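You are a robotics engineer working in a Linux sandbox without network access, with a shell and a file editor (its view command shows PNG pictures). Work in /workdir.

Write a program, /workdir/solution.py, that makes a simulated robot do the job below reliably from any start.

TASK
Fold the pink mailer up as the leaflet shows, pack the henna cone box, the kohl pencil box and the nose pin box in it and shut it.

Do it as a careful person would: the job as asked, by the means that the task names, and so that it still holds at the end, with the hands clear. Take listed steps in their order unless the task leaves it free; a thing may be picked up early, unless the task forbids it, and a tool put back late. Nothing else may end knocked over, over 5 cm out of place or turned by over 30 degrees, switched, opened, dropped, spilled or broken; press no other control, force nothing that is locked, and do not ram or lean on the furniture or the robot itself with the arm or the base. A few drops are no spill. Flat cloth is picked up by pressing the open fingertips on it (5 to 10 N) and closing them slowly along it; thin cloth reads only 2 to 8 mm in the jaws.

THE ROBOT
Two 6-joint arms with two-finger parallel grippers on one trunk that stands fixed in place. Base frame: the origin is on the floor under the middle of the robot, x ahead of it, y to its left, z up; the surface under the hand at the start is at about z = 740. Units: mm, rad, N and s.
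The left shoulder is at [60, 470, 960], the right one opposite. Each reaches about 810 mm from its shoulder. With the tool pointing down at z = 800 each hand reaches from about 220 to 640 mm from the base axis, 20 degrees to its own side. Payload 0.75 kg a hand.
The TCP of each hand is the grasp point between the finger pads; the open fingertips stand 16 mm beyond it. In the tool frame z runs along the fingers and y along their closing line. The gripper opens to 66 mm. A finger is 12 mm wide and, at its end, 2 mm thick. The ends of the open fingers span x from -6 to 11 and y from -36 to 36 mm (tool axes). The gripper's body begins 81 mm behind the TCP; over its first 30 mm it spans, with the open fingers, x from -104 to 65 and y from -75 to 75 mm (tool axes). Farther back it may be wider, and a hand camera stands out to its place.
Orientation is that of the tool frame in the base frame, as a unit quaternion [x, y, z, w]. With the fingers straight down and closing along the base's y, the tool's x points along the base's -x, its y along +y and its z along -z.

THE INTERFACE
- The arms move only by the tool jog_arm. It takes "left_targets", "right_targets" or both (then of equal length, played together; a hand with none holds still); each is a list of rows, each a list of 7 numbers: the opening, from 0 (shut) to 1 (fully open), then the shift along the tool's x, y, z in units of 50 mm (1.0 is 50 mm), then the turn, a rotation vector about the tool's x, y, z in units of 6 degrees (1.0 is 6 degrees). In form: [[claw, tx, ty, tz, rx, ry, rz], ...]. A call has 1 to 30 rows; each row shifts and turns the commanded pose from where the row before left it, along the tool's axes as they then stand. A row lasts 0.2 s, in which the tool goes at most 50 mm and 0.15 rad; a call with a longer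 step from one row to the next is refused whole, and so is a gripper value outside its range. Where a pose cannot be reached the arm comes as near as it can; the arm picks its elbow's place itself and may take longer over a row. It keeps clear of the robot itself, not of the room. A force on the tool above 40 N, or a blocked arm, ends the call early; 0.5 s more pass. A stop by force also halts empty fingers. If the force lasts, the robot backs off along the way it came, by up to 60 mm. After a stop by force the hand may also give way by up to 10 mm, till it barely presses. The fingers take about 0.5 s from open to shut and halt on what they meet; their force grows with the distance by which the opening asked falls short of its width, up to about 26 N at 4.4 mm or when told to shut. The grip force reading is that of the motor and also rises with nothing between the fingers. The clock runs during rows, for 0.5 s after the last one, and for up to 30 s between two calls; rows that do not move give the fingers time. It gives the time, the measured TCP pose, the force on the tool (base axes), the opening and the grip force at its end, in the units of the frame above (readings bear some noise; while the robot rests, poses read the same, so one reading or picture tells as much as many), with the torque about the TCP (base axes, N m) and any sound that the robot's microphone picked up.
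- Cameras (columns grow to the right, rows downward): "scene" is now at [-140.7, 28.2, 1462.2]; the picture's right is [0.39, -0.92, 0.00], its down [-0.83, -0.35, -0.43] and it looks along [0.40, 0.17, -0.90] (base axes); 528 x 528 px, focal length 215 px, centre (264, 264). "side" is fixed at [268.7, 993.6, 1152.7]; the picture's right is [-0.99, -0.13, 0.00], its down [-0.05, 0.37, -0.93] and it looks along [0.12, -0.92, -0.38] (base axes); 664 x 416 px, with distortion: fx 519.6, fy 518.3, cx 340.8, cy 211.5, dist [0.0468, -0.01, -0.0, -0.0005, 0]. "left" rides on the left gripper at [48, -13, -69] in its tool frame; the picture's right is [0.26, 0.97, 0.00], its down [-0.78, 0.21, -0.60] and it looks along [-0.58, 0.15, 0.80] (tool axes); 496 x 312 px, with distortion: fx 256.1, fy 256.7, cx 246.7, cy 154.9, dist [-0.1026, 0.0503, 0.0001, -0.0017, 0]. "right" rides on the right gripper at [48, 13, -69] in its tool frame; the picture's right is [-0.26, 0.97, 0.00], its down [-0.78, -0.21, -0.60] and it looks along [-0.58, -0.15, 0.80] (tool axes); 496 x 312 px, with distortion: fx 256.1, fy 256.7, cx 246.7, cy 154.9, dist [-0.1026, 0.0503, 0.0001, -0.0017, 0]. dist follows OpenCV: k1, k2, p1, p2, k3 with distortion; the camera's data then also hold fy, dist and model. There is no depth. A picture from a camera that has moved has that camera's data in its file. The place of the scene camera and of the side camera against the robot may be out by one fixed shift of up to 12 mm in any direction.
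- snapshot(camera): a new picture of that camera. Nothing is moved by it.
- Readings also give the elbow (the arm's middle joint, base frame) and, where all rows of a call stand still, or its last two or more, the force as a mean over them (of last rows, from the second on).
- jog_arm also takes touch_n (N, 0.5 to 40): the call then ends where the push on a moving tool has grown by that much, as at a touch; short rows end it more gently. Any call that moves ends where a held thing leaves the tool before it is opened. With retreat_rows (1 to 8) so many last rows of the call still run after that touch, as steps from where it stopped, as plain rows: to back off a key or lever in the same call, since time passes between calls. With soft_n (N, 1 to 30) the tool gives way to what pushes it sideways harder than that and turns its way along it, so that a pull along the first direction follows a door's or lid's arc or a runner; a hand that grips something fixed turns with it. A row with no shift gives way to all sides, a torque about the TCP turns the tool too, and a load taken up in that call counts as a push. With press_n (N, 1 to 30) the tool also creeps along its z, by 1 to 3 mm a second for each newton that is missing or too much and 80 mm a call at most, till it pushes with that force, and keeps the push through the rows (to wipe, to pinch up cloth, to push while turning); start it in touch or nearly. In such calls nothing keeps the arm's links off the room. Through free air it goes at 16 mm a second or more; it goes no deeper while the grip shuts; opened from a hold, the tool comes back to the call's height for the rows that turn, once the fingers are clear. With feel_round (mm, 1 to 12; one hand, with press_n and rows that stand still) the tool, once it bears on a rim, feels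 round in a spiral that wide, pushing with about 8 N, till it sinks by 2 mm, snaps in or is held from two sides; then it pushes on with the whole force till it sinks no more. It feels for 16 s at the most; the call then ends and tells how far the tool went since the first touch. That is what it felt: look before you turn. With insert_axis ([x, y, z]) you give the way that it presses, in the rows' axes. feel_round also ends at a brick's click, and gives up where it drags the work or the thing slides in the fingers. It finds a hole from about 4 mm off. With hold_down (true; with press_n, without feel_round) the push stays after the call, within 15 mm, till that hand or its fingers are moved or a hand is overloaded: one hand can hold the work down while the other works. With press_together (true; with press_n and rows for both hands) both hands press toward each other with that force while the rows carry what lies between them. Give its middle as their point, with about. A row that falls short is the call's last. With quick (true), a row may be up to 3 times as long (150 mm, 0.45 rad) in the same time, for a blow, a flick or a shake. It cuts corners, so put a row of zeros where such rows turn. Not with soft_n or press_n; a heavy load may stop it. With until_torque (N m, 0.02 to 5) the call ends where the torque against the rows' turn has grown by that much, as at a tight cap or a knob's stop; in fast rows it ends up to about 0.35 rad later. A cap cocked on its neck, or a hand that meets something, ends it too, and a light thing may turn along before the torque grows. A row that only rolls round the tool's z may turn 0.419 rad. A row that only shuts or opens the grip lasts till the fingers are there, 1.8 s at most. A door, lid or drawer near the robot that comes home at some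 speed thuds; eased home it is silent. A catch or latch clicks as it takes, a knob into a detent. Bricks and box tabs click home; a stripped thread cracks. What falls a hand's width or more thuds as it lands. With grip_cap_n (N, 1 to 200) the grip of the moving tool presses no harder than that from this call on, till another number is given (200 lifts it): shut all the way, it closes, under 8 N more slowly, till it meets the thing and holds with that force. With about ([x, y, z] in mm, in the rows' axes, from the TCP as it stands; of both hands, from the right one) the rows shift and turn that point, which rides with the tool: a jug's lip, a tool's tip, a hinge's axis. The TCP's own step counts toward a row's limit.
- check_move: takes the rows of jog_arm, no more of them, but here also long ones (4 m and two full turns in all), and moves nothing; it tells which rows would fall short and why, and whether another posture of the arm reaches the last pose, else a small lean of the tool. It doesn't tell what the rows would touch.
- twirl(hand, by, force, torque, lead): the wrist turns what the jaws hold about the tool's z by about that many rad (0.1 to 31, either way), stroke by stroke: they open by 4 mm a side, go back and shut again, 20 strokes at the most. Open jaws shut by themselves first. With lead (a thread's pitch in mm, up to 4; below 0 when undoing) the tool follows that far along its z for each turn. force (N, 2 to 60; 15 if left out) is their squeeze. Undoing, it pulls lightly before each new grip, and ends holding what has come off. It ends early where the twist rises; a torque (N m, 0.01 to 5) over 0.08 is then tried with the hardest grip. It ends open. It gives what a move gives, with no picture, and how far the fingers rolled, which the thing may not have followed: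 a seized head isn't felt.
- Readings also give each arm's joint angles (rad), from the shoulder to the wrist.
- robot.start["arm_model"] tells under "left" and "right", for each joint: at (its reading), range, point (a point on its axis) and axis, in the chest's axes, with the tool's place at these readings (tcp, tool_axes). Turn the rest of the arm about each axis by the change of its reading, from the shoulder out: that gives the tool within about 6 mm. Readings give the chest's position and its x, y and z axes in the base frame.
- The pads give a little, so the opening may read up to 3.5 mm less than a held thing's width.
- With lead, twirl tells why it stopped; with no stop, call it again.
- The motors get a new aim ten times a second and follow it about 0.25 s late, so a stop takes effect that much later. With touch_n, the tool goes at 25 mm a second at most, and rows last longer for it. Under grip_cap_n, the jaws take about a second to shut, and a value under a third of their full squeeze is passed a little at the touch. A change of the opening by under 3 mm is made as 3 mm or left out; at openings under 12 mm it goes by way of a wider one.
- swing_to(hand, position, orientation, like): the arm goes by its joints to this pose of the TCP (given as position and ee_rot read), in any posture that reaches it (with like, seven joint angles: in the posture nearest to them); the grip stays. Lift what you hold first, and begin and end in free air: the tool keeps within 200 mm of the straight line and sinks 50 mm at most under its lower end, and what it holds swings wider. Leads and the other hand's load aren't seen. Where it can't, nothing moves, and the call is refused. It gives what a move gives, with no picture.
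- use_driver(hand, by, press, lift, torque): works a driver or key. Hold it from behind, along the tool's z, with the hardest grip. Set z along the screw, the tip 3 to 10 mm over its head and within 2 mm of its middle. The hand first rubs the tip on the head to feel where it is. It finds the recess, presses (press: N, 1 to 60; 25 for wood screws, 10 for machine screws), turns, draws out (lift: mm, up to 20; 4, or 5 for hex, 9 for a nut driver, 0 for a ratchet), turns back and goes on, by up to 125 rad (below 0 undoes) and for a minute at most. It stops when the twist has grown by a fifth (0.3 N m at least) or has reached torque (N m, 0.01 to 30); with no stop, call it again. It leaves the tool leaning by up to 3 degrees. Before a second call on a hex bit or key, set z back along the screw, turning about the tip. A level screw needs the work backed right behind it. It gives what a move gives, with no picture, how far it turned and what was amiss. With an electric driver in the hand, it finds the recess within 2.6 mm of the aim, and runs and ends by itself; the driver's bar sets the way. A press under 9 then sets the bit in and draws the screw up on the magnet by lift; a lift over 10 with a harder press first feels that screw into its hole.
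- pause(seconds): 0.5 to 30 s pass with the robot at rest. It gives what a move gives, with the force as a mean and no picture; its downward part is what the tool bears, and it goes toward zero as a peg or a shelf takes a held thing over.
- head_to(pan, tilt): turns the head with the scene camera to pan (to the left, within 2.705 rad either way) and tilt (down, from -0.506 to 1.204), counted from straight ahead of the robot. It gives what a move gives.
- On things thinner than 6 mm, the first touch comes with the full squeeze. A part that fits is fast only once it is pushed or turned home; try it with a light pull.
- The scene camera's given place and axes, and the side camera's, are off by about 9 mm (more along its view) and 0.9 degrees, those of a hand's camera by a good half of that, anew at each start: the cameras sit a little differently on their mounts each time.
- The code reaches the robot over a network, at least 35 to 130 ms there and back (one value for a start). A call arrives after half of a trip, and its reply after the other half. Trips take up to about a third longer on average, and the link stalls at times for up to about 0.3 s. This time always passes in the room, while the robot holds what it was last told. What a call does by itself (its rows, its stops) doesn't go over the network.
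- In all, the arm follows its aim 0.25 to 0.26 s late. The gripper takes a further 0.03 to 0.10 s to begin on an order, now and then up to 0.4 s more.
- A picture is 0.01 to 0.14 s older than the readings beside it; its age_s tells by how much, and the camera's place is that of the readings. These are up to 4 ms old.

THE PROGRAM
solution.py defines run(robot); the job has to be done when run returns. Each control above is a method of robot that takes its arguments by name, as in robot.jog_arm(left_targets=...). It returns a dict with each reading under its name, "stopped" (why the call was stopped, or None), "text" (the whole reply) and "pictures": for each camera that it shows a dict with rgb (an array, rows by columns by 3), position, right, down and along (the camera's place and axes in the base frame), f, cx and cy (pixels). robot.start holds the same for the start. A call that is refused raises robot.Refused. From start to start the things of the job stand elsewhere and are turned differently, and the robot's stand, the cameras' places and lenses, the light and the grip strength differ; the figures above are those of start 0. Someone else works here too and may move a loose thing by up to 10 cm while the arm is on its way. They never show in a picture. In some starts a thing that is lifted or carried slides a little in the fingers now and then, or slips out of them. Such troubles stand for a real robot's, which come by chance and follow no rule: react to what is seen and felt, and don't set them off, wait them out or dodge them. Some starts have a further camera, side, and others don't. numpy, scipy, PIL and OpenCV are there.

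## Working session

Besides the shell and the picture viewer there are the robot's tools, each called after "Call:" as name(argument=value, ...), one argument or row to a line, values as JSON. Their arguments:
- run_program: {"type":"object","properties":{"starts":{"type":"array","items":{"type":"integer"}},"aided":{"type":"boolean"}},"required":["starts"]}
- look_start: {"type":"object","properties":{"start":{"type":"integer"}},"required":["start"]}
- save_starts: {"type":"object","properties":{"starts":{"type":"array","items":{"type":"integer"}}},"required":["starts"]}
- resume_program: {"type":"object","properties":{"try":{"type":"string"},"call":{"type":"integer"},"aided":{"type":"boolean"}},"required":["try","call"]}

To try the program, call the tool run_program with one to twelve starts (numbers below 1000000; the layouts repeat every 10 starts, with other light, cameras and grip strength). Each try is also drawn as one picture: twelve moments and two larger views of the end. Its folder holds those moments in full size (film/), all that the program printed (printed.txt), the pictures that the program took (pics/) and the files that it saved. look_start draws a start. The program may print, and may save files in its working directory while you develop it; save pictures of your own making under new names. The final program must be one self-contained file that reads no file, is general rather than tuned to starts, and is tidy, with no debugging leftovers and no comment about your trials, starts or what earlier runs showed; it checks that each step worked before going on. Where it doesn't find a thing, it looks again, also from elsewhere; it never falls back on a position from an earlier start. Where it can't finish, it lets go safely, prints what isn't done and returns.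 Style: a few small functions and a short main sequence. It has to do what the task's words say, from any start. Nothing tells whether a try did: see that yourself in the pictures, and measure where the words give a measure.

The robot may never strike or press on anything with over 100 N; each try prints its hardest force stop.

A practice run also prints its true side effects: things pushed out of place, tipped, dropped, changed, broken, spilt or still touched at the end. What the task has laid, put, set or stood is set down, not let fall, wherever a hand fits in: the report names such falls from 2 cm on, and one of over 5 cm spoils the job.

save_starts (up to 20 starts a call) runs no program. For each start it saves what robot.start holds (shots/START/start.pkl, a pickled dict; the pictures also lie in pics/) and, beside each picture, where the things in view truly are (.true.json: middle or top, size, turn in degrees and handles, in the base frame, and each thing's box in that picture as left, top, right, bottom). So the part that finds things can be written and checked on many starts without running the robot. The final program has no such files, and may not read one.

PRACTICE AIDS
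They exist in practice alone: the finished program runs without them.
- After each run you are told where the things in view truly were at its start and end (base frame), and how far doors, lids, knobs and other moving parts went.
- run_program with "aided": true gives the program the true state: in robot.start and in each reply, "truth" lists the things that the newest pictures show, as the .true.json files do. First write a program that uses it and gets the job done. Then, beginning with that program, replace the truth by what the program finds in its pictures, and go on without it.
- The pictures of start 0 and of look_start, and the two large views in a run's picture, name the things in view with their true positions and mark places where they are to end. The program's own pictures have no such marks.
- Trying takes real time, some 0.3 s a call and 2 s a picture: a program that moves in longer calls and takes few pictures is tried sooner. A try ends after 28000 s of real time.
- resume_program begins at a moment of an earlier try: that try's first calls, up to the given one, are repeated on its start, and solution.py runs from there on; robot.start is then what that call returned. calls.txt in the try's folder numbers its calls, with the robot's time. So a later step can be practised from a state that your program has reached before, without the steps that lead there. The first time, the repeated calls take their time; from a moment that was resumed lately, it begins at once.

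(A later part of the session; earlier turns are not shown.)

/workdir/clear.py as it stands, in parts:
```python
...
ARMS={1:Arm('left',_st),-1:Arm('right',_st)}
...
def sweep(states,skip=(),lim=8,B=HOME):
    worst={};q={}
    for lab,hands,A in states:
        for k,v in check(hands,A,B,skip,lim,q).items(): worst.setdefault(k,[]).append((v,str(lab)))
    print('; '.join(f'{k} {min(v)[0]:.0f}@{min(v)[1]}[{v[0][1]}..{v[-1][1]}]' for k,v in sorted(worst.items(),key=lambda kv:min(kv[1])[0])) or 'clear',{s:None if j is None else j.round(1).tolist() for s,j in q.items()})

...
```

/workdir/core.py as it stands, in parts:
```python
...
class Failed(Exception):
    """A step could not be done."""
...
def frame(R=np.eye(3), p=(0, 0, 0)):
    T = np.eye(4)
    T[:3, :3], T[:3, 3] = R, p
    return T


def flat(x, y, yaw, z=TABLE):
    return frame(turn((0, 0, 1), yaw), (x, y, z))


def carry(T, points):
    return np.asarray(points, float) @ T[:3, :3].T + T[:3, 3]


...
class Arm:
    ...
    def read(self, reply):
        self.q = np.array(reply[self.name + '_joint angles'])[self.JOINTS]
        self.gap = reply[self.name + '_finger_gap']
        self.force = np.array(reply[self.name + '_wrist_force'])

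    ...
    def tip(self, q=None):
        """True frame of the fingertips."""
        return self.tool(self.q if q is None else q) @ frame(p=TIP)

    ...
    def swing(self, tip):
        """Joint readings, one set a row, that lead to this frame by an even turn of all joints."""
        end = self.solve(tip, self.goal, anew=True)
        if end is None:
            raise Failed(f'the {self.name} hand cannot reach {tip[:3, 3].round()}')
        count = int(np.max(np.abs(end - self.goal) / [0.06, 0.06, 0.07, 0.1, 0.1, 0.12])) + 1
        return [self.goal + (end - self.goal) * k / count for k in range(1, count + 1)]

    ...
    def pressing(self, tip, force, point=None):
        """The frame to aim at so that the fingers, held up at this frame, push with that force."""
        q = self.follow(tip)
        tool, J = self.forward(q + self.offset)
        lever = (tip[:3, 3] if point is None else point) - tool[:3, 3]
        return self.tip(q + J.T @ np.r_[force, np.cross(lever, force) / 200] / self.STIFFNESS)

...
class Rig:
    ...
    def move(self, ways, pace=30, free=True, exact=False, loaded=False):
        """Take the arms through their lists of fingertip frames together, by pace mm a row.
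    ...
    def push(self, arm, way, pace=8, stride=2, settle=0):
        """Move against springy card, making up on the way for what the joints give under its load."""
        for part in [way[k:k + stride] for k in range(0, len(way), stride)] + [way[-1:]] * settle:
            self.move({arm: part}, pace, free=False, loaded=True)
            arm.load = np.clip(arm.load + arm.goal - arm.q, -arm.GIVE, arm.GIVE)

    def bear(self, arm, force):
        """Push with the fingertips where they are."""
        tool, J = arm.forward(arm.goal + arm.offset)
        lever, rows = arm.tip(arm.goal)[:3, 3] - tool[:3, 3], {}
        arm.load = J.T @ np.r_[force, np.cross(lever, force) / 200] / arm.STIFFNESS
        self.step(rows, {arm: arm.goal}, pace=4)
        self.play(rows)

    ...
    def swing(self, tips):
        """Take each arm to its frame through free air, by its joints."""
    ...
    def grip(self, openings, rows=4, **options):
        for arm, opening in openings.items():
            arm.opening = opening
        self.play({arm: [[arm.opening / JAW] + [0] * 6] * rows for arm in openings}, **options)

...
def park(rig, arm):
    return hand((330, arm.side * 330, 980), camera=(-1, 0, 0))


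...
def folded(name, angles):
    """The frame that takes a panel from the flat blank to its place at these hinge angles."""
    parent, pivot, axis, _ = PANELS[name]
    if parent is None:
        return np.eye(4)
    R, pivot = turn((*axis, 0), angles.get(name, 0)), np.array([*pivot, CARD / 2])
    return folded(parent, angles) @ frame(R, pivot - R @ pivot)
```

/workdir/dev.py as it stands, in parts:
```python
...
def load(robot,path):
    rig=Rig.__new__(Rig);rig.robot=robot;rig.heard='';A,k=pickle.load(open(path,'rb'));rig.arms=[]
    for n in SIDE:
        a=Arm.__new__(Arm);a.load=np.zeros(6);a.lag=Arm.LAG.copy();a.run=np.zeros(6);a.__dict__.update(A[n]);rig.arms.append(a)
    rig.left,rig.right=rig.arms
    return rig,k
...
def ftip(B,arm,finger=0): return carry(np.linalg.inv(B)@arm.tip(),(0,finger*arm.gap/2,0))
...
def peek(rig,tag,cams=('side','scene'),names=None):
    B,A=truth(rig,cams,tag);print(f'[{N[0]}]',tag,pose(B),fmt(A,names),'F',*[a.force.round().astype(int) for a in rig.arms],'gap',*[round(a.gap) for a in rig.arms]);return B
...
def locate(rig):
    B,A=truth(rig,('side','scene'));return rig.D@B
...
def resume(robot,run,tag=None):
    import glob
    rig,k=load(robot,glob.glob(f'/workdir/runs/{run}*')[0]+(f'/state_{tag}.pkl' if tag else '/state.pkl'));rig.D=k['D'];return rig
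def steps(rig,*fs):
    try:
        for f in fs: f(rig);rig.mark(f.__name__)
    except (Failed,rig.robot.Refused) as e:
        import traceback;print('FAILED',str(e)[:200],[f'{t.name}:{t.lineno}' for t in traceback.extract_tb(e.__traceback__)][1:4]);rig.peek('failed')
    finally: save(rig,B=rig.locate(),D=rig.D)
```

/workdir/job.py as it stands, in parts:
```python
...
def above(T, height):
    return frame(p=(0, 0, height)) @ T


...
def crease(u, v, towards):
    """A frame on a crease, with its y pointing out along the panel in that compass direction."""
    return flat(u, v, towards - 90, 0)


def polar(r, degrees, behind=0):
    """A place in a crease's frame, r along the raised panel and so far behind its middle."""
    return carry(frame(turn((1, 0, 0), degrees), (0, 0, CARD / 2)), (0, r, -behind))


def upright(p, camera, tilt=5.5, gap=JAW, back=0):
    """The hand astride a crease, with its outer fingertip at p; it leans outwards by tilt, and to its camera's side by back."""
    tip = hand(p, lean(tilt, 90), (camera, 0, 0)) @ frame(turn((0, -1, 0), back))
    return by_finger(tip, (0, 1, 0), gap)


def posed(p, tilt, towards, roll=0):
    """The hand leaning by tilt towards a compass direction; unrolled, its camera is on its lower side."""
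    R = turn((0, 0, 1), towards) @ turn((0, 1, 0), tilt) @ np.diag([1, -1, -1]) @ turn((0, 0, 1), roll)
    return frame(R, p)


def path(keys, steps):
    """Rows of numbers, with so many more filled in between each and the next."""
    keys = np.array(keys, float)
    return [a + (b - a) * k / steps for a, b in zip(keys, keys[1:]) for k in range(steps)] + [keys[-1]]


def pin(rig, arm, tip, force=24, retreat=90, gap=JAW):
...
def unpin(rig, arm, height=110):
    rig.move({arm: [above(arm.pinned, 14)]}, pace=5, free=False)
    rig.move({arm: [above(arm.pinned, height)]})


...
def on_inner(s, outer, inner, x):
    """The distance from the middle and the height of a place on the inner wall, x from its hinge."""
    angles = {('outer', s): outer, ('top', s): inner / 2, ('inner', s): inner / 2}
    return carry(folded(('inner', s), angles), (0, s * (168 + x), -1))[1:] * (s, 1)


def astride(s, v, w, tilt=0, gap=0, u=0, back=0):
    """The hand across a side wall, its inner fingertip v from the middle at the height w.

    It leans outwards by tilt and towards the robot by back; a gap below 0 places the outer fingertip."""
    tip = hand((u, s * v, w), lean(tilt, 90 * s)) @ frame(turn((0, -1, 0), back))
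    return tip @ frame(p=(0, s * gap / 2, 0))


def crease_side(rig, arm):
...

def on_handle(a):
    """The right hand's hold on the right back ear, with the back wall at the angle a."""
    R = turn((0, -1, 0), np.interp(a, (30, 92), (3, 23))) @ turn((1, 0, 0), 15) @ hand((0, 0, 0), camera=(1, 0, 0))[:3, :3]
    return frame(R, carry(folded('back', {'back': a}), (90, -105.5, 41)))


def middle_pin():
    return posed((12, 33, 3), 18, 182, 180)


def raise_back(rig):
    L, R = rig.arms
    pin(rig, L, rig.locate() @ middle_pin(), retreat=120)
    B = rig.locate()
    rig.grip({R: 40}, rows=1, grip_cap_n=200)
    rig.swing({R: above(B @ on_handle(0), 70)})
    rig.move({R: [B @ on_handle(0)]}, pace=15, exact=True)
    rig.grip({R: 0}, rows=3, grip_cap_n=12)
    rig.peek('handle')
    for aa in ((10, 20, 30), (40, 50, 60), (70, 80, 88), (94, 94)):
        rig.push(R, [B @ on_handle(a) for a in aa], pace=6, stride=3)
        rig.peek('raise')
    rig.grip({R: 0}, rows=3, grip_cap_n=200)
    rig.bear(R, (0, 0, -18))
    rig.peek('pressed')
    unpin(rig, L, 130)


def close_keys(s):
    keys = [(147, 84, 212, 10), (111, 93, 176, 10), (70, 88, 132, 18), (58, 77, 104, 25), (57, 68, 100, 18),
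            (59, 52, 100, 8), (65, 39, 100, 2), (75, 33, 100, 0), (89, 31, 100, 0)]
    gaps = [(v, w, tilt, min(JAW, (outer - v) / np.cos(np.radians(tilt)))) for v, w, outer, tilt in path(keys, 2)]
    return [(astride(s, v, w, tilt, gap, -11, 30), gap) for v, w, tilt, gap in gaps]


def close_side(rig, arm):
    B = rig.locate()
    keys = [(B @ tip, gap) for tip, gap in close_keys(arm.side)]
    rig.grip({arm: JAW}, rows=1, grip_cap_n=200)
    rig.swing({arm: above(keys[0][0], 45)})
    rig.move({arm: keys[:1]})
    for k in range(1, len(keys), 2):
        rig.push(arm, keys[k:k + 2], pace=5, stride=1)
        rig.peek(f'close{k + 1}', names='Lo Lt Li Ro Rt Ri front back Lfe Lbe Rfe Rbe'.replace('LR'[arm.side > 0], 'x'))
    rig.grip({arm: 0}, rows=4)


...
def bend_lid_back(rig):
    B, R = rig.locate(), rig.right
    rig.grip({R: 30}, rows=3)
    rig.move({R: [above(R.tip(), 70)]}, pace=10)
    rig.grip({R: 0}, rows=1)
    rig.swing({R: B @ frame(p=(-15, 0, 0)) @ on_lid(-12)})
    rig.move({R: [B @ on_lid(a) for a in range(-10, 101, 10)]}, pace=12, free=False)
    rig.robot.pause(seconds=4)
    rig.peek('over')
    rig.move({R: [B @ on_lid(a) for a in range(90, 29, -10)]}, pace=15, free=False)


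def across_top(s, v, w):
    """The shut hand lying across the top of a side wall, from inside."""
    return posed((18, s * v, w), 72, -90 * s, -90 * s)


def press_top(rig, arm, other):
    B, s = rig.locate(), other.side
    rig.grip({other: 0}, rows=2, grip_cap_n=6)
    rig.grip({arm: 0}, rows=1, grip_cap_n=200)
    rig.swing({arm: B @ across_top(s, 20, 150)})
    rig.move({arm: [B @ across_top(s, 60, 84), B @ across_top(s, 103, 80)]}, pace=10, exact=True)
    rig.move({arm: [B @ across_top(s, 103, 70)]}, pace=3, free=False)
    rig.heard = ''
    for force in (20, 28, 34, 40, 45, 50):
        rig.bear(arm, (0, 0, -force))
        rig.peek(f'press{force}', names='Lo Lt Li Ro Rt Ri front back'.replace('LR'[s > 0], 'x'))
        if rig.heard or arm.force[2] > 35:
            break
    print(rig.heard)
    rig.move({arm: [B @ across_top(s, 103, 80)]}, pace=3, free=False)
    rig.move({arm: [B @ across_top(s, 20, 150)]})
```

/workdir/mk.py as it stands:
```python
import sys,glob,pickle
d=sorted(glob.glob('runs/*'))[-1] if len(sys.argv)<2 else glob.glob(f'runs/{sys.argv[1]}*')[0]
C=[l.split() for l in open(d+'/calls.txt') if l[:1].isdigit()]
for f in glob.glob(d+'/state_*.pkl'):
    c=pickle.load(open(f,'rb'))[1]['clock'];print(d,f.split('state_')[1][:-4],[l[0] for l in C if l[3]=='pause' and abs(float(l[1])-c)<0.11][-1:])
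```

View /workdir/v/a.png

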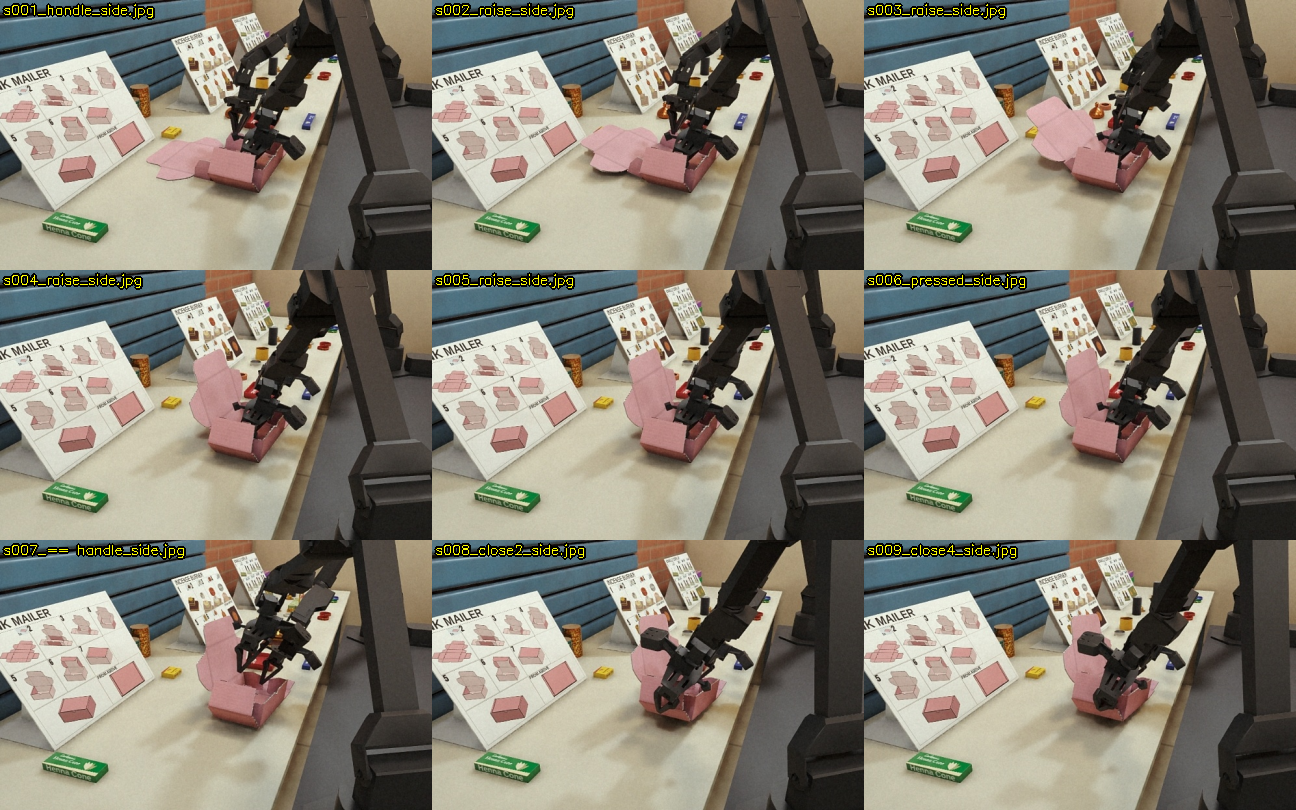

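```bash
cd /workdir && python3 - <<'E'
from clear import *
L=pickle.load(open('runs/052_start16/log.pkl','rb'));R=ARMS[-1]
n=0
for i,(name,cmd,q,goal,sense,F,Tq,J) in enumerate(L):
    if name=='right' and n<16:
        n+=1
        if n>4: print(i,R.tip(q)[:3,3],'goal-act',R.tip(goal)[:3,3]-R.tip(q)[:3,3],'cmd-act',R.tip(cmd)[:3,3]-R.tip(q)[:3,3],F,np.round(Tq*100))
E
```

```text
11 [444.8 -92.9 853.1] goal-act [0.6 0.1 0.9] cmd-act [2.5 5.9 7.5] [-4.5 -4.   1.1] [-7. 11.  4.]
12 [444.7 -92.1 784.4] goal-act [ 1.3 -1.  -0.4] cmd-act [-0.1  1.4  1.4] [0.4 0.7 0.7] [-10.   7.   4.]
13 [445.5 -93.3 781.2] goal-act [0.5 0.2 2.9] cmd-act [1.8 3.5 6.6] [-3.9 -3.8  1.2] [ 9. -7.  2.]
14 [445.3 -92.2 782.9] goal-act [ 0.7 -0.9  1.2] cmd-act [ 6.7  8.2 29.7] [ 0.3  0.9 -2.6] [-2. -7. -2.]
15 [445.2 -91.8 785.8] goal-act [ 0.8 -1.3 -1.8] cmd-act [ 6.8  7.7 26.7] [ 0.6 -0.1  0.2] [-20.  11.   1.]
16 [428.1 -96.4 791.8] goal-act [-6.4  4.7  3.6] cmd-act [-2.5 10.1 26.4] [11.1  5.5 -5.9] [ -3. -10.   8.]
17 [396.9 -91.8 795.8] goal-act [-2.7  1.4 -2.6] cmd-act [-6.  10.7 20.8] [11.2  4.5 -5. ] [-25.  -9.   9.]
18 [366.8 -84.2 783.7] goal-act [ 4.8 -5.  -5.1] cmd-act [-5.6  0.6 -4.5] [2.4 0.4 6.6] [-27.  -3.  -2.]
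19 [365.2 -85.1 776.4] goal-act [ 2.5 -4.  -2.2] cmd-act [-3.2 -3.2 -6.6] [0.  1.  9.4] [-23.  -5.   2.]
20 [364.7 -85.  776.1] goal-act [ 3.1 -4.1 -1.9] cmd-act [-2.7 -3.3 -6.3] [-0.2  1.6  9.6] [-50. -20.   5.]
21 [362.1 -86.5 773.6] goal-act [ 5.7 -2.6  0.6] cmd-act [ -3.6 -12.3 -16.8] [-2.   1.1 19.5] [-35. -12.  12.]
44 [364.5 -93.  770.9] goal-act [3.3 4.  3.4] cmd-act [ 0.8  1.2 -1.2] [-1.2 -2.7  0.1] [-5.  1. -3.]
```

```bash
cd /workdir && python3 - <<'E'
s=open('job.py').read()
a=s.index('def on_handle');b=s.index('def close_keys')
s=s[:a]+'''def on_handle(a):
    """The right hand's hold on the right back ear, with the back wall at the angle a."""
    return posed(carry(folded('back', {'back': a}), (101, -94.9, 34)), np.interp(a, (66, 100), (3, 43)), 180, 180)


def middle_pin():
    return posed((6, 25, 3), 15, 180, 180)


def raise_back(rig):
    L, R = rig.arms
    pin(rig, L, rig.locate() @ middle_pin(), retreat=120)
    B = rig.locate()
    rig.grip({R: 40}, rows=1, grip_cap_n=200)
    rig.swing({R: above(B @ on_handle(0), 70)})
    rig.move({R: [B @ on_handle(0)]}, pace=15)
    rig.grip({R: 0}, rows=3, grip_cap_n=12)
    rig.peek('handle')
    for aa in ((10, 20, 30), (40, 50, 60), (66, 66)):
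        rig.push(R, [B @ on_handle(a) for a in aa], pace=6, stride=3)
        rig.peek('raise')
    rig.grip({R: 0}, rows=3, grip_cap_n=200)
    rig.move({R: [R.pressing(B @ on_handle(66), (0, 0, -14))]}, pace=3, free=False)
    unpin(rig, L, 130)
    rig.swing({L: park(rig, L)})
    rig.peek('alone')
    for aa in ((75, 83), (92,), (100,)):
        rig.move({R: [R.pressing(B @ on_handle(a), (0, 0, -14)) for a in aa]}, pace=5, free=False)
        rig.peek('raise')


'''+s[b:]
open('job.py','w').write(s)
E
cat > t9.py <<'E'
from clear import *
B=flat(365,15,0)
E={(w+' ear',t):87 for w in ('front','back') for t in (1,-1)}
A={'front':83,**E,('outer',1):48,('inner',1):67,('back ear',-1):90}
SK=('tip','fin+/table','fin-/table','fin+/base','fin-/base','Rfin+/Rbe','Rfin-/Rbe')
sweep([(a,{1:(B@middle_pin(),66),-1:(B@on_handle(a),3)},{**A,'back':a}) for a in (0,20,40,66)],skip=SK,B=B,lim=14)
A['back']=62
sweep([(h,{1:(above(B@middle_pin(),h),66),-1:(B@on_handle(66),3)},A) for h in (0,30,45,60,90,130)],skip=SK,B=B,lim=14)
sweep([(a,{-1:(B@on_handle(a),3)},{**A,'back':min(a,92)}) for a in (66,75,83,92,100)],skip=SK,B=B,lim=14)
K=close_keys(1);A['back']=91
st=[(48,2,67),(60,2,68),(77,3,79),(85,4,86),(90,5,94),(90,7,112),(90,8,131),(90,20,132),(90,48,124)]
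sweep([(k,{1:(B@K[2*k][0],K[2*k][1]),-1:(B@on_handle(100),3)},{**A,('outer',1):o,('top',1):t,('inner',1):i}) for k,(o,t,i) in enumerate(st)],skip=SK+('Lfin+/Lo','Lfin-/Li'),B=B,lim=14)
E
python3 t9.py
cat > solution.py <<'E'
import sys; sys.path.insert(0,'/workdir')
from dev import *
from job import *
def run(robot):
    rig=resume(robot,'046','nudged');L,R=rig.arms
    def handle(rig):
        rig.swing({L:park(rig,L)});unpin(rig,R);rig.swing({R:park(rig,R)});raise_back(rig)
    def close_l(rig):
        close_side(rig,L)
        if L.gap>12: raise Failed('not closed')
    def press_l(rig): press_top(rig,R,L)
    steps(rig,handle,close_l,bend_lid_back,press_l)
E
```

```text
hands 3@66[0..66]; Lfin-/Lfe 12@0[0..66] {1: [1.0, 0.8, 1.4, -0.3, 0.8, -1.9], -1: [0.9, 0.7, 1.3, -0.0, 1.1, -2.3]}
hands -17@130[0..130]; Lfin-/Lfe 12@0[0..0] {1: [1.0, 0.6, 1.3, -0.3, 1.1, -2.0], -1: [0.9, 0.7, 1.3, -0.0, 1.1, -2.3]}
Rfin+/Rfe 0@100[92..100]; Rfin-/Rfe 1@100[92..100]; Rd405/plate 12@100[100..100] {-1: [1.2, 0.7, 1.8, -1.2, 0.7, -1.1]}
Rfin+/Rfe 0@0[0..8]; Lfin+/Lt 0@7[3..8]; Lfin+/Lfe 1@7[3..8]; Rfin-/Rfe 1@0[0..8]; Lfin+/Li 3@6[3..8]; hands 3@6[5..8]; Lfin-/Lt 3@8[8..8]; Lfin-/Lfe 5@8[8..8]; Lfin-/Lo 8@8[8..8]; Lfin-/front 12@8[7..8]; Lfin+/Lbe 12@7[6..8]; Rd405/plate 12@0[0..8]; Lfin+/front 13@8[7..8]; Lfin-/Lbe 14@8[8..8] {1: [1.1, 0.6, 1.9, -0.8, 0.6, 1.7], -1: [1.2, 0.7, 1.8, -1.2, 0.7, -1.1]}
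```

```bash
cd /workdir && python3 - <<'E'
s=open('job.py').read()
s=s.replace("""    unpin(rig, L, 130)
    rig.swing({L: park(rig, L)})
    rig.peek('alone')""","""    unpin(rig, L, 75)
    rig.move({L: [B @ frame(p=(0, 25, 140)) @ middle_pin()]})
    rig.swing({L: park(rig, L)})
    rig.peek('alone')""")
open('job.py','w').write(s)
E
```

```text
(no output)
```

Call:
resume_program(
  try="046_start16",
  call=348,
  aided=true,
)

```text
start 16: the program ran to its end; ended at 673 s after 94 calls; force stops 0; side effects: eid box right back ear is still touched; eid box left side is still touched; eid box left inner is still touched; eid box right front ear is still touched; picture: runs/053_start16/film.png
truly, at the start (base frame, mm): pink mailer middle [330.0, 42.0, 741.0], turned -94.0 degrees; henna cone box middle [614.0, 385.0, 749.0], turned -178.0 degrees; pink mailer inside top [334.0, 42.0, 743.0], turned -94.0 degrees; kohl pencil box middle [559.0, -178.0, 748.0], turned -93.0 degrees; nose pin box middle [668.0, -114.0, 749.0], turned 90.0 degrees; pink mailer left outer wall middle [339.0, 172.0, 741.0], turned to -0.0 degrees (shut 90.0, open 0.0); pink mailer left wall top middle [341.0, 207.0, 741.0], turned to 0.0 degrees (shut 90.0, open 0.0); pink mailer left front ear middle [252.0, 168.0, 741.0], turned to -0.0 degrees (shut 90.0, open 0.0); pink mailer left inner wall middle [343.0, 241.0, 741.0], turned to 0.0 degrees (shut 90.0, open 0.0); pink mailer left back ear middle [424.0, 157.0, 741.0], turned to 0.0 degrees (shut 90.0, open 0.0); pink mailer front wall middle [243.0, 48.0, 741.0], turned to -0.0 degrees (shut 90.0, open 0.0); pink mailer right outer wall middle [322.0, -87.0, 741.0], turned to -0.0 degrees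 (shut 90.0, open 0.0); pink mailer right front ear middle [236.0, -72.0, 741.0], turned to -0.0 degrees (shut 90.0, open 0.0); pink mailer right wall top middle [320.0, -122.0, 741.0], turned to 0.0 degrees (shut 90.0, open 0.0); pink mailer right inner wall middle [317.0, -156.0, 741.0], turned to 0.0 degrees (shut 90.0, open 0.0); pink mailer back wall middle [418.0, 37.0, 741.0], turned to -0.0 degrees (shut 90.0, open 0.0)
truly, at the end (base frame, mm): pink mailer middle [361.0, 12.0, 741.0], turned -95.0 degrees; henna cone box middle [614.0, 385.0, 749.0], turned -178.0 degrees; pink mailer inside top [365.0, 12.0, 743.0], turned -95.0 degrees; kohl pencil box middle [272.0, -388.0, 748.0], turned 90.0 degrees; nose pin box middle [668.0, -114.0, 749.0], turned 90.0 degrees; pink mailer left wall top middle [370.0, 108.0, 807.0], turned to 37.9 degrees (shut 90.0, open 0.0); pink mailer left inner wall middle [369.0, 99.0, 779.0], turned to 130.0 degrees (shut 90.0, open 0.0); pink mailer left front ear middle [336.0, 110.0, 774.0], turned to 90.0 degrees (shut 90.0, open 0.0); pink mailer left outer wall middle [370.0, 110.0, 773.0], turned to 90.5 degrees (shut 90.0, open 0.0); pink mailer right back ear middle [384.0, -85.0, 772.0], turned to 90.6 degrees (shut 90.0, open 0.0); pink mailer right front ear middle [318.0, -82.0, 774.0], turned to 83.0 degrees (shut 90.0, open 0.0); pink mailer right outer wall middle [349.0, -117.0, 742.0], turned to 0.4 degrees (shut 90.0, open 0.0); pink mailer right wall top middle [346.0, -152.0, 742.0], turned to -0.0 degrees (shut 90.0, open 0.0); pink mailer right lid wing middle [410.0, -103.0, 860.0], turned to 0.1 degrees (shut 90.0, open 0.0); pink mailer left lid wing middle [430.0, 117.0, 860.0], turned to 0.1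 degrees (shut 90.0, open 0.0); pink mailer front wall middle [302.0, 18.0, 773.0], turned to 85.2 degrees (shut 90.0, open 0.0)
truly, parts that move: pink mailer left outer wall turns from 90 (shut) to 0 (open) degrees: -0 at the start, -0 to 90.5 on the way, 90.5 at the end; pink mailer left wall top turns from 90 (shut) to 0 (open) degrees: 0 at the start, 0 to 37.9 on the way, 37.9 at the end; pink mailer left front ear turns from 90 (shut) to 0 (open) degrees: -0 at the start, -0 to 90.3 on the way, 90 at the end; pink mailer left inner wall turns from 90 (shut) to 0 (open) degrees: 0 at the start, 0 to 139.8 on the way, 130 at the end; pink mailer left back ear turns from 90 (shut) to 0 (open) degrees: 0 at the start, 0 to 89.3 on the way, 89.3 at the end; pink mailer front wall turns from 90 (shut) to 0 (open) degrees: -0 at the start, -0 to 85.2 on the way, 85.2 at the end; pink mailer right outer wall turns from 90 (shut) to 0 (open) degrees: -0 at the start, -0 to 0.4 on the way, 0.4 at the end; pink mailer right front ear turns from 90 (shut) to 0 (open) degrees: -0 at the start, -0 to 84 on the way, 83 at the end
pin [ 2.2 -2.6 24.2] [-1.   3.2  1.9]
[1] handle [361.9  14.9  -3.3] Rbe=92 front=84 Lfe=83 Lo=48 Lbe=89 Lt=2 Li=67 F [ 2 -2 19] [0 0 3] gap 66 2
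[2] raise [360.2  14.1  -4.3] Rbe=88 front=84 Lfe=83 Lo=48 back=18 Lbe=89 Lt=2 Rfe=84 Li=67 F [-1  2 27] [11  7 -8] gap 66 2
[3] raise [359.2  13.8  -4.7] Rbe=88 front=84 Lfe=83 back=46 Lo=48 Lbe=89 Rfe=84 Lt=2 F [-3  2 29] [12  7 -9] gap 66 2
[4] raise [359.2  13.8  -4.7] Rbe=90 front=84 Lfe=83 back=51 Rfe=84 Lo=48 Lbe=89 Lt=2 F [-2  2 28] [11  4 -8] gap 66 2
[5] alone [359.3  13.9  -4.8] Rbe=88 Rfe=84 back=51 front=84 Lbe=89 F [ 4 -3  1] [ 3  0 13] gap 66 2
[6] raise [359.4  13.8  -4.9] Rbe=89 Rfe=84 back=71 front=84 Lbe=89 F [ 5 -2  1] [3 2 7] gap 66 2
[7] raise [359.2  13.8  -4.8] Rbe=90 Rfe=84 back=82 front=84 Lbe=89 F [ 4 -3  1] [-3 -2 16] gap 66 2
[8] raise [359.2  13.9  -4.8] Rbe=89 Rfe=83 back=89 front=85 Lbe=89 F [ 4 -2  1] [ 0  0 16] gap 66 2
[9] == handle [359.2  13.9  -4.8] Rbe=89 Rfe=83 back=89 front=85 Lbe=89 F [ 4 -2  1] [ 0  0 16] gap 66 2
[10] close2 [359.1  13.9  -4.7] Li=70 Lt=2 Lo=61 Lfe=85 Lbe=89 F [-2  4  0] [-1 -1 16] gap 66 2
[11] close4 [359.1  13.9  -4.7] Lt=3 Li=79 Lo=80 Lfe=88 Lbe=89 back=89 F [-2  2  2] [ 0 -1 15] gap 66 2
[12] close6 [359.2  13.9  -4.8] Li=89 Lt=4 Lfe=89 Lo=86 front=85 F [0 0 2] [ 0 -1 15] gap 51 2
[13] close8 [359.1  14.1  -4.7] Lt=5 Li=96 Lfe=90 Lo=90 front=85 F [-2  4  2] [ 0 -1 16] gap 45 2
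[14] close10 [359.1  14.2  -4.7] Li=115 Lt=7 Lfe=90 Lo=90 front=85 F [-1  8  4] [ 0  0 16] gap 39 2
slip 2
[15] close12 [360.2  13.3  -5.1] Li=131 Lt=8 Lfe=90 Lo=90 front=85 F [-3  3  2] [ 0 -6  9] gap 34 2
[16] close14 [361.6  12.5  -5.6] Li=140 Lt=10 Lfe=90 Lo=90 front=85 F [-2  9  7] [-2 -8 13] gap 24 2
[17] close16 [361.6  12.3  -5.6] Li=134 Lt=26 Lfe=90 Lo=90 front=85 F [ 6 -2  8] [-2 -8 12] gap 17 2
FAILED not closed ['close_l:10']
[18] failed [361.1  12.5  -5.3] Lt=37 Li=130 Lfe=90 Lo=90 Rbe=91 Rfe=83 front=85 F [5 1 7] [-2 -7 10] gap 14 2
```

```bash
cd /workdir && python3 mk.py
cat > solution.py <<'E'
import sys; sys.path.insert(0,'/workdir')
from dev import *
from job import *
def run(robot):
    rig=resume(robot,'053','handle');L,R=rig.arms
    def close_l(rig):
        close_side(rig,L)
        if L.gap>18: raise Failed('not closed')
    def press_l(rig): press_top(rig,R,L)
    steps(rig,close_l,bend_lid_back,press_l)
E
sed -i "s/        rig.peek(f'close{k + 1}'/        if k > 10: rig.peek(f'close{k + 1}'/" job.py
```

```text
runs/053_start16 handle ['398']
```

Call:
resume_program(
  try="053_start16",
  call=398,
  aided=true,
)

```text
start 16: the program ran to its end; ended at 748 s after 89 calls; force stops 0; side effects: eid box left side is still touched; eid box left inner is still touched; picture: runs/054_start16/film.png
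truly, at the start (base frame, mm): pink mailer middle [330.0, 42.0, 741.0], turned -94.0 degrees; henna cone box middle [614.0, 385.0, 749.0], turned -178.0 degrees; pink mailer inside top [334.0, 42.0, 743.0], turned -94.0 degrees; kohl pencil box middle [559.0, -178.0, 748.0], turned -93.0 degrees; nose pin box middle [668.0, -114.0, 749.0], turned 90.0 degrees; pink mailer left outer wall middle [339.0, 172.0, 741.0], turned to -0.0 degrees (shut 90.0, open 0.0); pink mailer left wall top middle [341.0, 207.0, 741.0], turned to 0.0 degrees (shut 90.0, open 0.0); pink mailer left front ear middle [252.0, 168.0, 741.0], turned to -0.0 degrees (shut 90.0, open 0.0); pink mailer left inner wall middle [343.0, 241.0, 741.0], turned to 0.0 degrees (shut 90.0, open 0.0); pink mailer left back ear middle [424.0, 157.0, 741.0], turned to 0.0 degrees (shut 90.0, open 0.0); pink mailer front wall middle [243.0, 48.0, 741.0], turned to -0.0 degrees (shut 90.0, open 0.0); pink mailer right outer wall middle [322.0, -87.0, 741.0], turned to -0.0 degrees (shut 90.0, open 0.0); pink mailer right front ear middle [236.0, -72.0, 741.0], turned to -0.0 degrees (shut 90.0, open 0.0); pink mailer right wall top middle [320.0, -122.0, 741.0], turned to 0.0 degrees (shut 90.0, open 0.0); pink mailer right inner wall middle [317.0, -156.0, 741.0], turned to 0.0 degrees (shut 90.0, open 0.0); pink mailer back wall middle [418.0, 37.0, 741.0], turned to -0.0 degrees (shut 90.0, open 0.0)
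truly, at the end (base frame, mm): pink mailer middle [357.0, 11.0, 742.0], turned -95.0 degrees; henna cone box middle [614.0, 385.0, 749.0], turned -178.0 degrees; pink mailer inside top [361.0, 11.0, 743.0], turned -95.0 degrees; kohl pencil box middle [272.0, -388.0, 748.0], turned 90.0 degrees; nose pin box middle [668.0, -114.0, 749.0], turned 90.0 degrees; pink mailer left inner wall middle [365.0, 103.0, 774.0], turned to 94.6 degrees (shut 90.0, open 0.0); pink mailer left outer wall middle [366.0, 110.0, 773.0], turned to 89.6 degrees (shut 90.0, open 0.0); pink mailer left front ear middle [333.0, 109.0, 773.0], turned to 89.5 degrees (shut 90.0, open 0.0); pink mailer left wall top middle [365.0, 106.0, 805.0], turned to 85.8 degrees (shut 90.0, open 0.0); pink mailer front wall middle [299.0, 17.0, 773.0], turned to 87.5 degrees (shut 90.0, open 0.0); pink mailer lid middle [463.0, 2.0, 835.0], turned to -52.3 degrees (shut 90.0, open 0.0); pink mailer back wall middle [415.0, 6.0, 773.0], turned to 85.9 degrees (shut 90.0, open 0.0); pink mailer left lid wing middle [473.0, 112.0, 835.0], turned to 0.1 degrees (shut 90.0, open 0.0); pink mailer tuck flap middle [532.0, -4.0, 880.0], turned to -0.0 degrees (shut 90.0, open 0.0); pink mailer right lid wing middle [453.0, -108.0, 835.0], turned to 0.1 degrees (shut 90.0, open 0.0); pink mailer right back ear middle [382.0, -86.0, 773.0], turned to 89.8 degrees (shut 90.0, open 0.0)
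truly, parts that move: pink mailer left outer wall turns from 90 (shut) to 0 (open) degrees: -0 at the start, -0 to 90.5 on the way, 89.6 at the end; pink mailer left wall top turns from 90 (shut) to 0 (open) degrees: 0 at the start, 0 to 85.8 on the way, 85.8 at the end; pink mailer left front ear turns from 90 (shut) to 0 (open) degrees: -0 at the start, -0 to 90.1 on the way, 89.5 at the end; pink mailer left inner wall turns from 90 (shut) to 0 (open) degrees: 0 at the start, 0 to 138.6 on the way, 94.6 at the end; pink mailer left back ear turns from 90 (shut) to 0 (open) degrees: 0 at the start, 0 to 90.6 on the way, 89.5 at the end; pink mailer front wall turns from 90 (shut) to 0 (open) degrees: -0 at the start, -0 to 87.5 on the way, 87.5 at the end; pink mailer right outer wall turns from 90 (shut) to 0 (open) degrees: -0 at the start, -0 to 0.8 on the way, 0.6 at the end; pink mailer right front ear turns from 90 (shut) to 0 (open) degrees: -0 at the start, -0 to 84 on the way, 80.7 at the end
slip 2
slip 3
[1] close12 [359.1  13.2  -4.7] Li=128 Lt=7 Lfe=90 Lo=90 Lbe=91 front=85 F [-4 11  6] [ 2 -2 10] gap 35 2
slip 2
slip 1
[2] close14 [359.1  12.2  -4.7] Li=139 Lt=13 Lo=90 Lfe=90 front=85 F [2 2 5] [ 2 -3 13] gap 26 2
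[3] close16 [359.1  12.3  -4.7] Li=132 Lo=90 Lfe=90 Lt=32 front=85 F [ 3 -8  2] [ 0 -3 14] gap 17 2
[4] == close_l [359.1  12.3  -4.7] Li=127 Lo=90 Lfe=90 Lt=45 Rbe=90 Rfe=82 Ro=1 front=85 F [ 1 -3  2] [ 0 -1 12] gap 12 2
[5] over [359.9  12.1  -4.2] Li=120 Lo=90 Lfe=90 Lt=59 lid=-89 front=85 back=88 Rbe=90 F [ 0 -2  0] [3 0 4] gap 8 0
[6] == bend_lid_back [359.7  12.3  -4.3] Li=120 Lo=90 Lfe=90 Lt=60 lid=-54 front=85 back=88 Rbe=90 F [ 0 -1  0] [ 4  5 -2] gap 8 0
[7] press20 [359.5  12.3  -4.4] Lt=61 Li=119 Lo=90 front=85 back=87 F [ 1 -4  0] [ 2  1 13] gap 9 0
[8] press28 [359.4  12.2  -4.5] Lt=63 Li=117 Lo=90 front=85 back=82 F [ 4 -3 -2] [ 4  4 19] gap 9 0
[9] press34 [358.9  12.3  -4.7] Lt=67 Li=113 Lo=90 front=85 back=82 F [ 4 -5 -8] [ 3  5 26] gap 9 0
[10] press40 [359.   12.3  -4.6] Lt=69 Li=111 Lo=90 front=85 back=82 F [ 3 -5 -6] [ 5  5 28] gap 9 0
[11] press45 [358.8  12.2  -4.7] Lt=75 Li=105 Lo=90 front=85 back=82 F [ 4 -6 -6] [ 5 10 29] gap 9 0
[12] press50 [358.8  12.2  -4.7] Lt=80 Li=101 Lo=90 front=85 back=83 F [ 4 -4 -7] [ 6  9 34] gap 9 0
heard: click, click
[13] == press_l [356.6  11.4  -5.2] Li=95 Lo=90 Lfe=90 Lt=86 front=88 lid=-52 back=86 Rbe=90 F [ 1 -1 -1] [ 3  4 -2] gap 9 0
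```

```bash
cd /workdir && python3 mk.py; python3 - <<'E'
s=open('job.py').read()
s=s.replace("posed((18, s * v, w), 72, -90 * s, -90 * s)","posed((15, s * v, w), 65, -90 * s, -90 * s)")
s=s.replace("    rig.grip({other: 0}, rows=2, grip_cap_n=6)\n","")
s=s.replace("""    rig.heard = ''
    for force in (20, 28""","""    rig.heard = ''
    rig.grip({other: 0}, rows=2, grip_cap_n=10)
    rig.bear(other, (0, 0, -18))
    for force in (20, 28""").replace("across_top(s, 103, 70)","across_top(s, 101, 68)").replace("across_top(s, 103, 80)","across_top(s, 101, 80)")
s=s.replace("def close_keys","""def side_pin():
    return posed((10, 32, 3), 8, 180, 180)


def close_keys""")
open('job.py','w').write(s)
E
cat > t9.py <<'E'
from clear import *
B=flat(360,15,0)
E={(w+' ear',t):87 for w in ('front','back') for t in (1,-1)}
A={'front':87,'back':87,'lid':-52,**E,('outer',1):90,('inner',1):90,('top',1):90}
SK=('tip','fin+/table','fin-/table','fin+/base','fin-/base','Rfin+/Ri','Rfin-/Ri','Rfin+/Ro','Rfin-/Ro','Rfin+/Rt','Rfin-/Rt')
P={1:(B@side_pin(),66)};s=-1
M=B@crease(0,164.5*s,90*s)
sweep([(a,{**P,-1:(M@upright((0,*polar(65.7,a)[1:]+(6,1)),-s),66)},{**A,('inner',s):a}) for a in (0,27,54)],skip=SK,B=B,lim=14)
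sweep([(a,{**P,-1:(B@astride(s,98.3+66*np.cos(np.radians(a)),30+66*np.sin(np.radians(a))),3)},{**A,('outer',s):a,('inner',s):90-a}) for a in range(0,91,15)],skip=SK,B=B,lim=14)
sweep([(i,{**P,-1:(B@astride(s,*on_inner(s,90,i,x),t,-28),28)},{**A,('outer',s):90,('inner',s):i}) for i,t,x in ((5,3,28),(40,20,37),(60,30,42),(82,40,42),(105,30,42),(125,20,42))],skip=SK,B=B,lim=14)
K=close_keys(s)
st=[(48,2,67),(60,2,68),(77,3,79),(85,4,86),(90,5,94),(90,7,112),(90,8,131),(90,20,132),(90,48,124)]
sweep([(k,{**P,-1:(B@K[2*k][0],K[2*k][1])},{**A,('outer',s):o,('top',s):t,('inner',s):i}) for k,(o,t,i) in enumerate(st)],skip=SK,B=B,lim=14)
A.update({('outer',s):90,('top',s):58,('inner',s):122});Q={-1:(B@K[-1][0],9)};SK=('tip','Rfin')
sweep([(h,{**Q,1:(above(B@side_pin(),h),66)},A) for h in (0,30,60,90,130)],skip=SK,B=B,lim=14)
sweep([(v,{**Q,1:(B@across_top(s,v,w),0)},A) for v,w in ((20,150),(40,112),(60,84),(101,80),(101,66))],skip=SK+('Lfin+/R','Lfin-/R'),B=B,lim=14)
E
python3 t9.py
```

```text
runs/054_start16 press_l ['485']
runs/054_start16 close_l ['437']
runs/054_start16 bend_lid_back ['451']
Lfin-/Li 0@0[0..54]; Lfin-/Lt 2@0[0..54]; Lfin-/Lfe 5@0[0..54]; Lfin-/Lo 7@0[0..54]; Lfin-/Lbe 8@0[0..54] {1: [1.0, 0.8, 1.4, -0.2, 0.9, -2.1], -1: [0.8, 0.5, 1.8, 0.1, 0.8, 0.7]}
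Lfin-/Li 0@0[0..90]; Lfin-/Lt 2@0[0..90]; Lfin-/Lfe 5@0[0..90]; Lfin-/Lo 7@0[0..90]; hands 7@90[90..90]; Lfin-/Lbe 8@0[0..90] {1: [1.0, 0.8, 1.4, -0.2, 0.9, -2.1], -1: [0.9, 0.6, 1.4, 0.0, 1.1, 0.9]}
hands -25@105[5..125]; Lrail/Ri 0@60[40..82]; Lfin-/Li 0@105[5..125]; Lfin-/Lt 2@105[5..125]; Lfin-/Lfe 5@105[5..125]; Lfin-/Lo 7@105[5..125]; Lfin-/Lbe 8@105[5..125]; Lfin+/Ri 11@82[82..105] {1: [1.0, 0.8, 1.4, -0.2, 0.9, -2.1], -1: [0.9, 0.7, 1.5, 0.3, 0.7, 0.7]}
hands -24@5[2..8]; Lfin-/Li 0@0[0..8]; Rfin-/Rfe 1@7[3..8]; Lfin-/Lt 2@0[0..8]; Rfin+/Rfe 5@8[8..8]; Lfin-/Lfe 5@0[0..8]; Lfin-/Lo 7@0[0..8]; Lfin-/Lbe 8@0[0..8]; Rfin+/front 8@8[6..8]; Rfin-/front 10@8[7..8]; Lfin+/Ri 10@4[4..4]; Lrail/Ri 10@3[2..3] {1: [1.0, 0.8, 1.4, -0.2, 0.9, -2.1], -1: [1.1, 0.6, 1.8, -0.8, 0.7, 1.7]}
hands -14@60[0..130]; Lfin-/Li 0@0[0..30]; Lfin-/Lt 2@0[0..30]; Lfin-/Lfe 5@0[0..0]; Lfin-/Lo 7@0[0..0]; Lfin-/Lbe 8@0[0..0]; Lfin+/base 9@0[0..0]; Lfin-/base 9@0[0..0] {-1: [1.1, 0.6, 1.8, -0.8, 0.7, 1.7], 1: [1.0, 0.6, 1.3, -0.1, 1.2, -2.1]}
hands -15@101[40..101]; Lcam/lid 2@101[101..101] {-1: [1.1, 0.6, 1.8, -0.8, 0.7, 1.7], 1: [0.9, 0.9, 1.5, 1.9, 0.7, 2.4]}
```

```bash
cd /workdir && python3 - <<'E'
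s=open('job.py').read()
s=s.replace("""def side_pin():
    return posed((10, 32, 3), 8, 180, 180)


""","""def let_go(rig, arm, height=70):
    rig.grip({arm: 30}, rows=3, grip_cap_n=200)
    rig.move({arm: [above(arm.tip(), height)]}, pace=10)


""")
s=s.replace("""    rig.grip({R: 30}, rows=3)
    rig.move({R: [above(R.tip(), 70)]}, pace=10)
""","""    let_go(rig, R)
""")
open('job.py','w').write(s)
E
sed -i "s/P={1:(B@side_pin(),66)}/P={1:(B@close_keys(1)[-1][0],9)}/; s/'Rfin-\/Rt')/'Rfin-\/Rt','Lfin')/; /above(B@side_pin/d" t9.py; python3 t9.py
cat > solution.py <<'E'
import sys; sys.path.insert(0,'/workdir')
from dev import *
from job import *
def run(robot):
    rig=resume(robot,'054','bend_lid_back');L,R=rig.arms
    def press_l(rig):
        press_top(rig,R,L);rig.grip({L:0},rows=2,grip_cap_n=200)
        print(ftip(rig.locate(),L))
    def crease_r(rig): crease_side(rig,R)
    def close_r(rig):
        close_side(rig,R)
        if R.gap>18: raise Failed('not closed')
    def press_r(rig):
        let_go(rig,L);press_top(rig,L,R);let_go(rig,R);rig.swing({a:park(rig,a) for a in rig.arms})
    steps(rig,press_l,crease_r,close_r,press_r)
E
```

```text
clear {1: [1.1, 0.5, 1.9, -0.8, 0.6, 1.8], -1: [0.8, 0.5, 1.8, 0.1, 0.8, 0.7]}
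clear {1: [1.1, 0.5, 1.9, -0.8, 0.6, 1.8], -1: [0.9, 0.6, 1.4, 0.0, 1.1, 0.9]}
clear {1: [1.1, 0.5, 1.9, -0.8, 0.6, 1.8], -1: [0.9, 0.7, 1.5, 0.3, 0.7, 0.7]}
Rfin-/Rfe 1@7[3..8]; hands 3@6[5..8]; Rfin+/Rfe 5@8[8..8]; Rfin+/front 8@8[6..8]; Rfin-/front 10@8[7..8] {1: [1.1, 0.5, 1.9, -0.8, 0.6, 1.8], -1: [1.1, 0.6, 1.8, -0.8, 0.7, 1.7]}
hands -15@101[40..101]; Lcam/lid 2@101[101..101] {-1: [1.1, 0.6, 1.8, -0.8, 0.7, 1.7], 1: [0.9, 0.9, 1.5, 1.9, 0.7, 2.4]}
```

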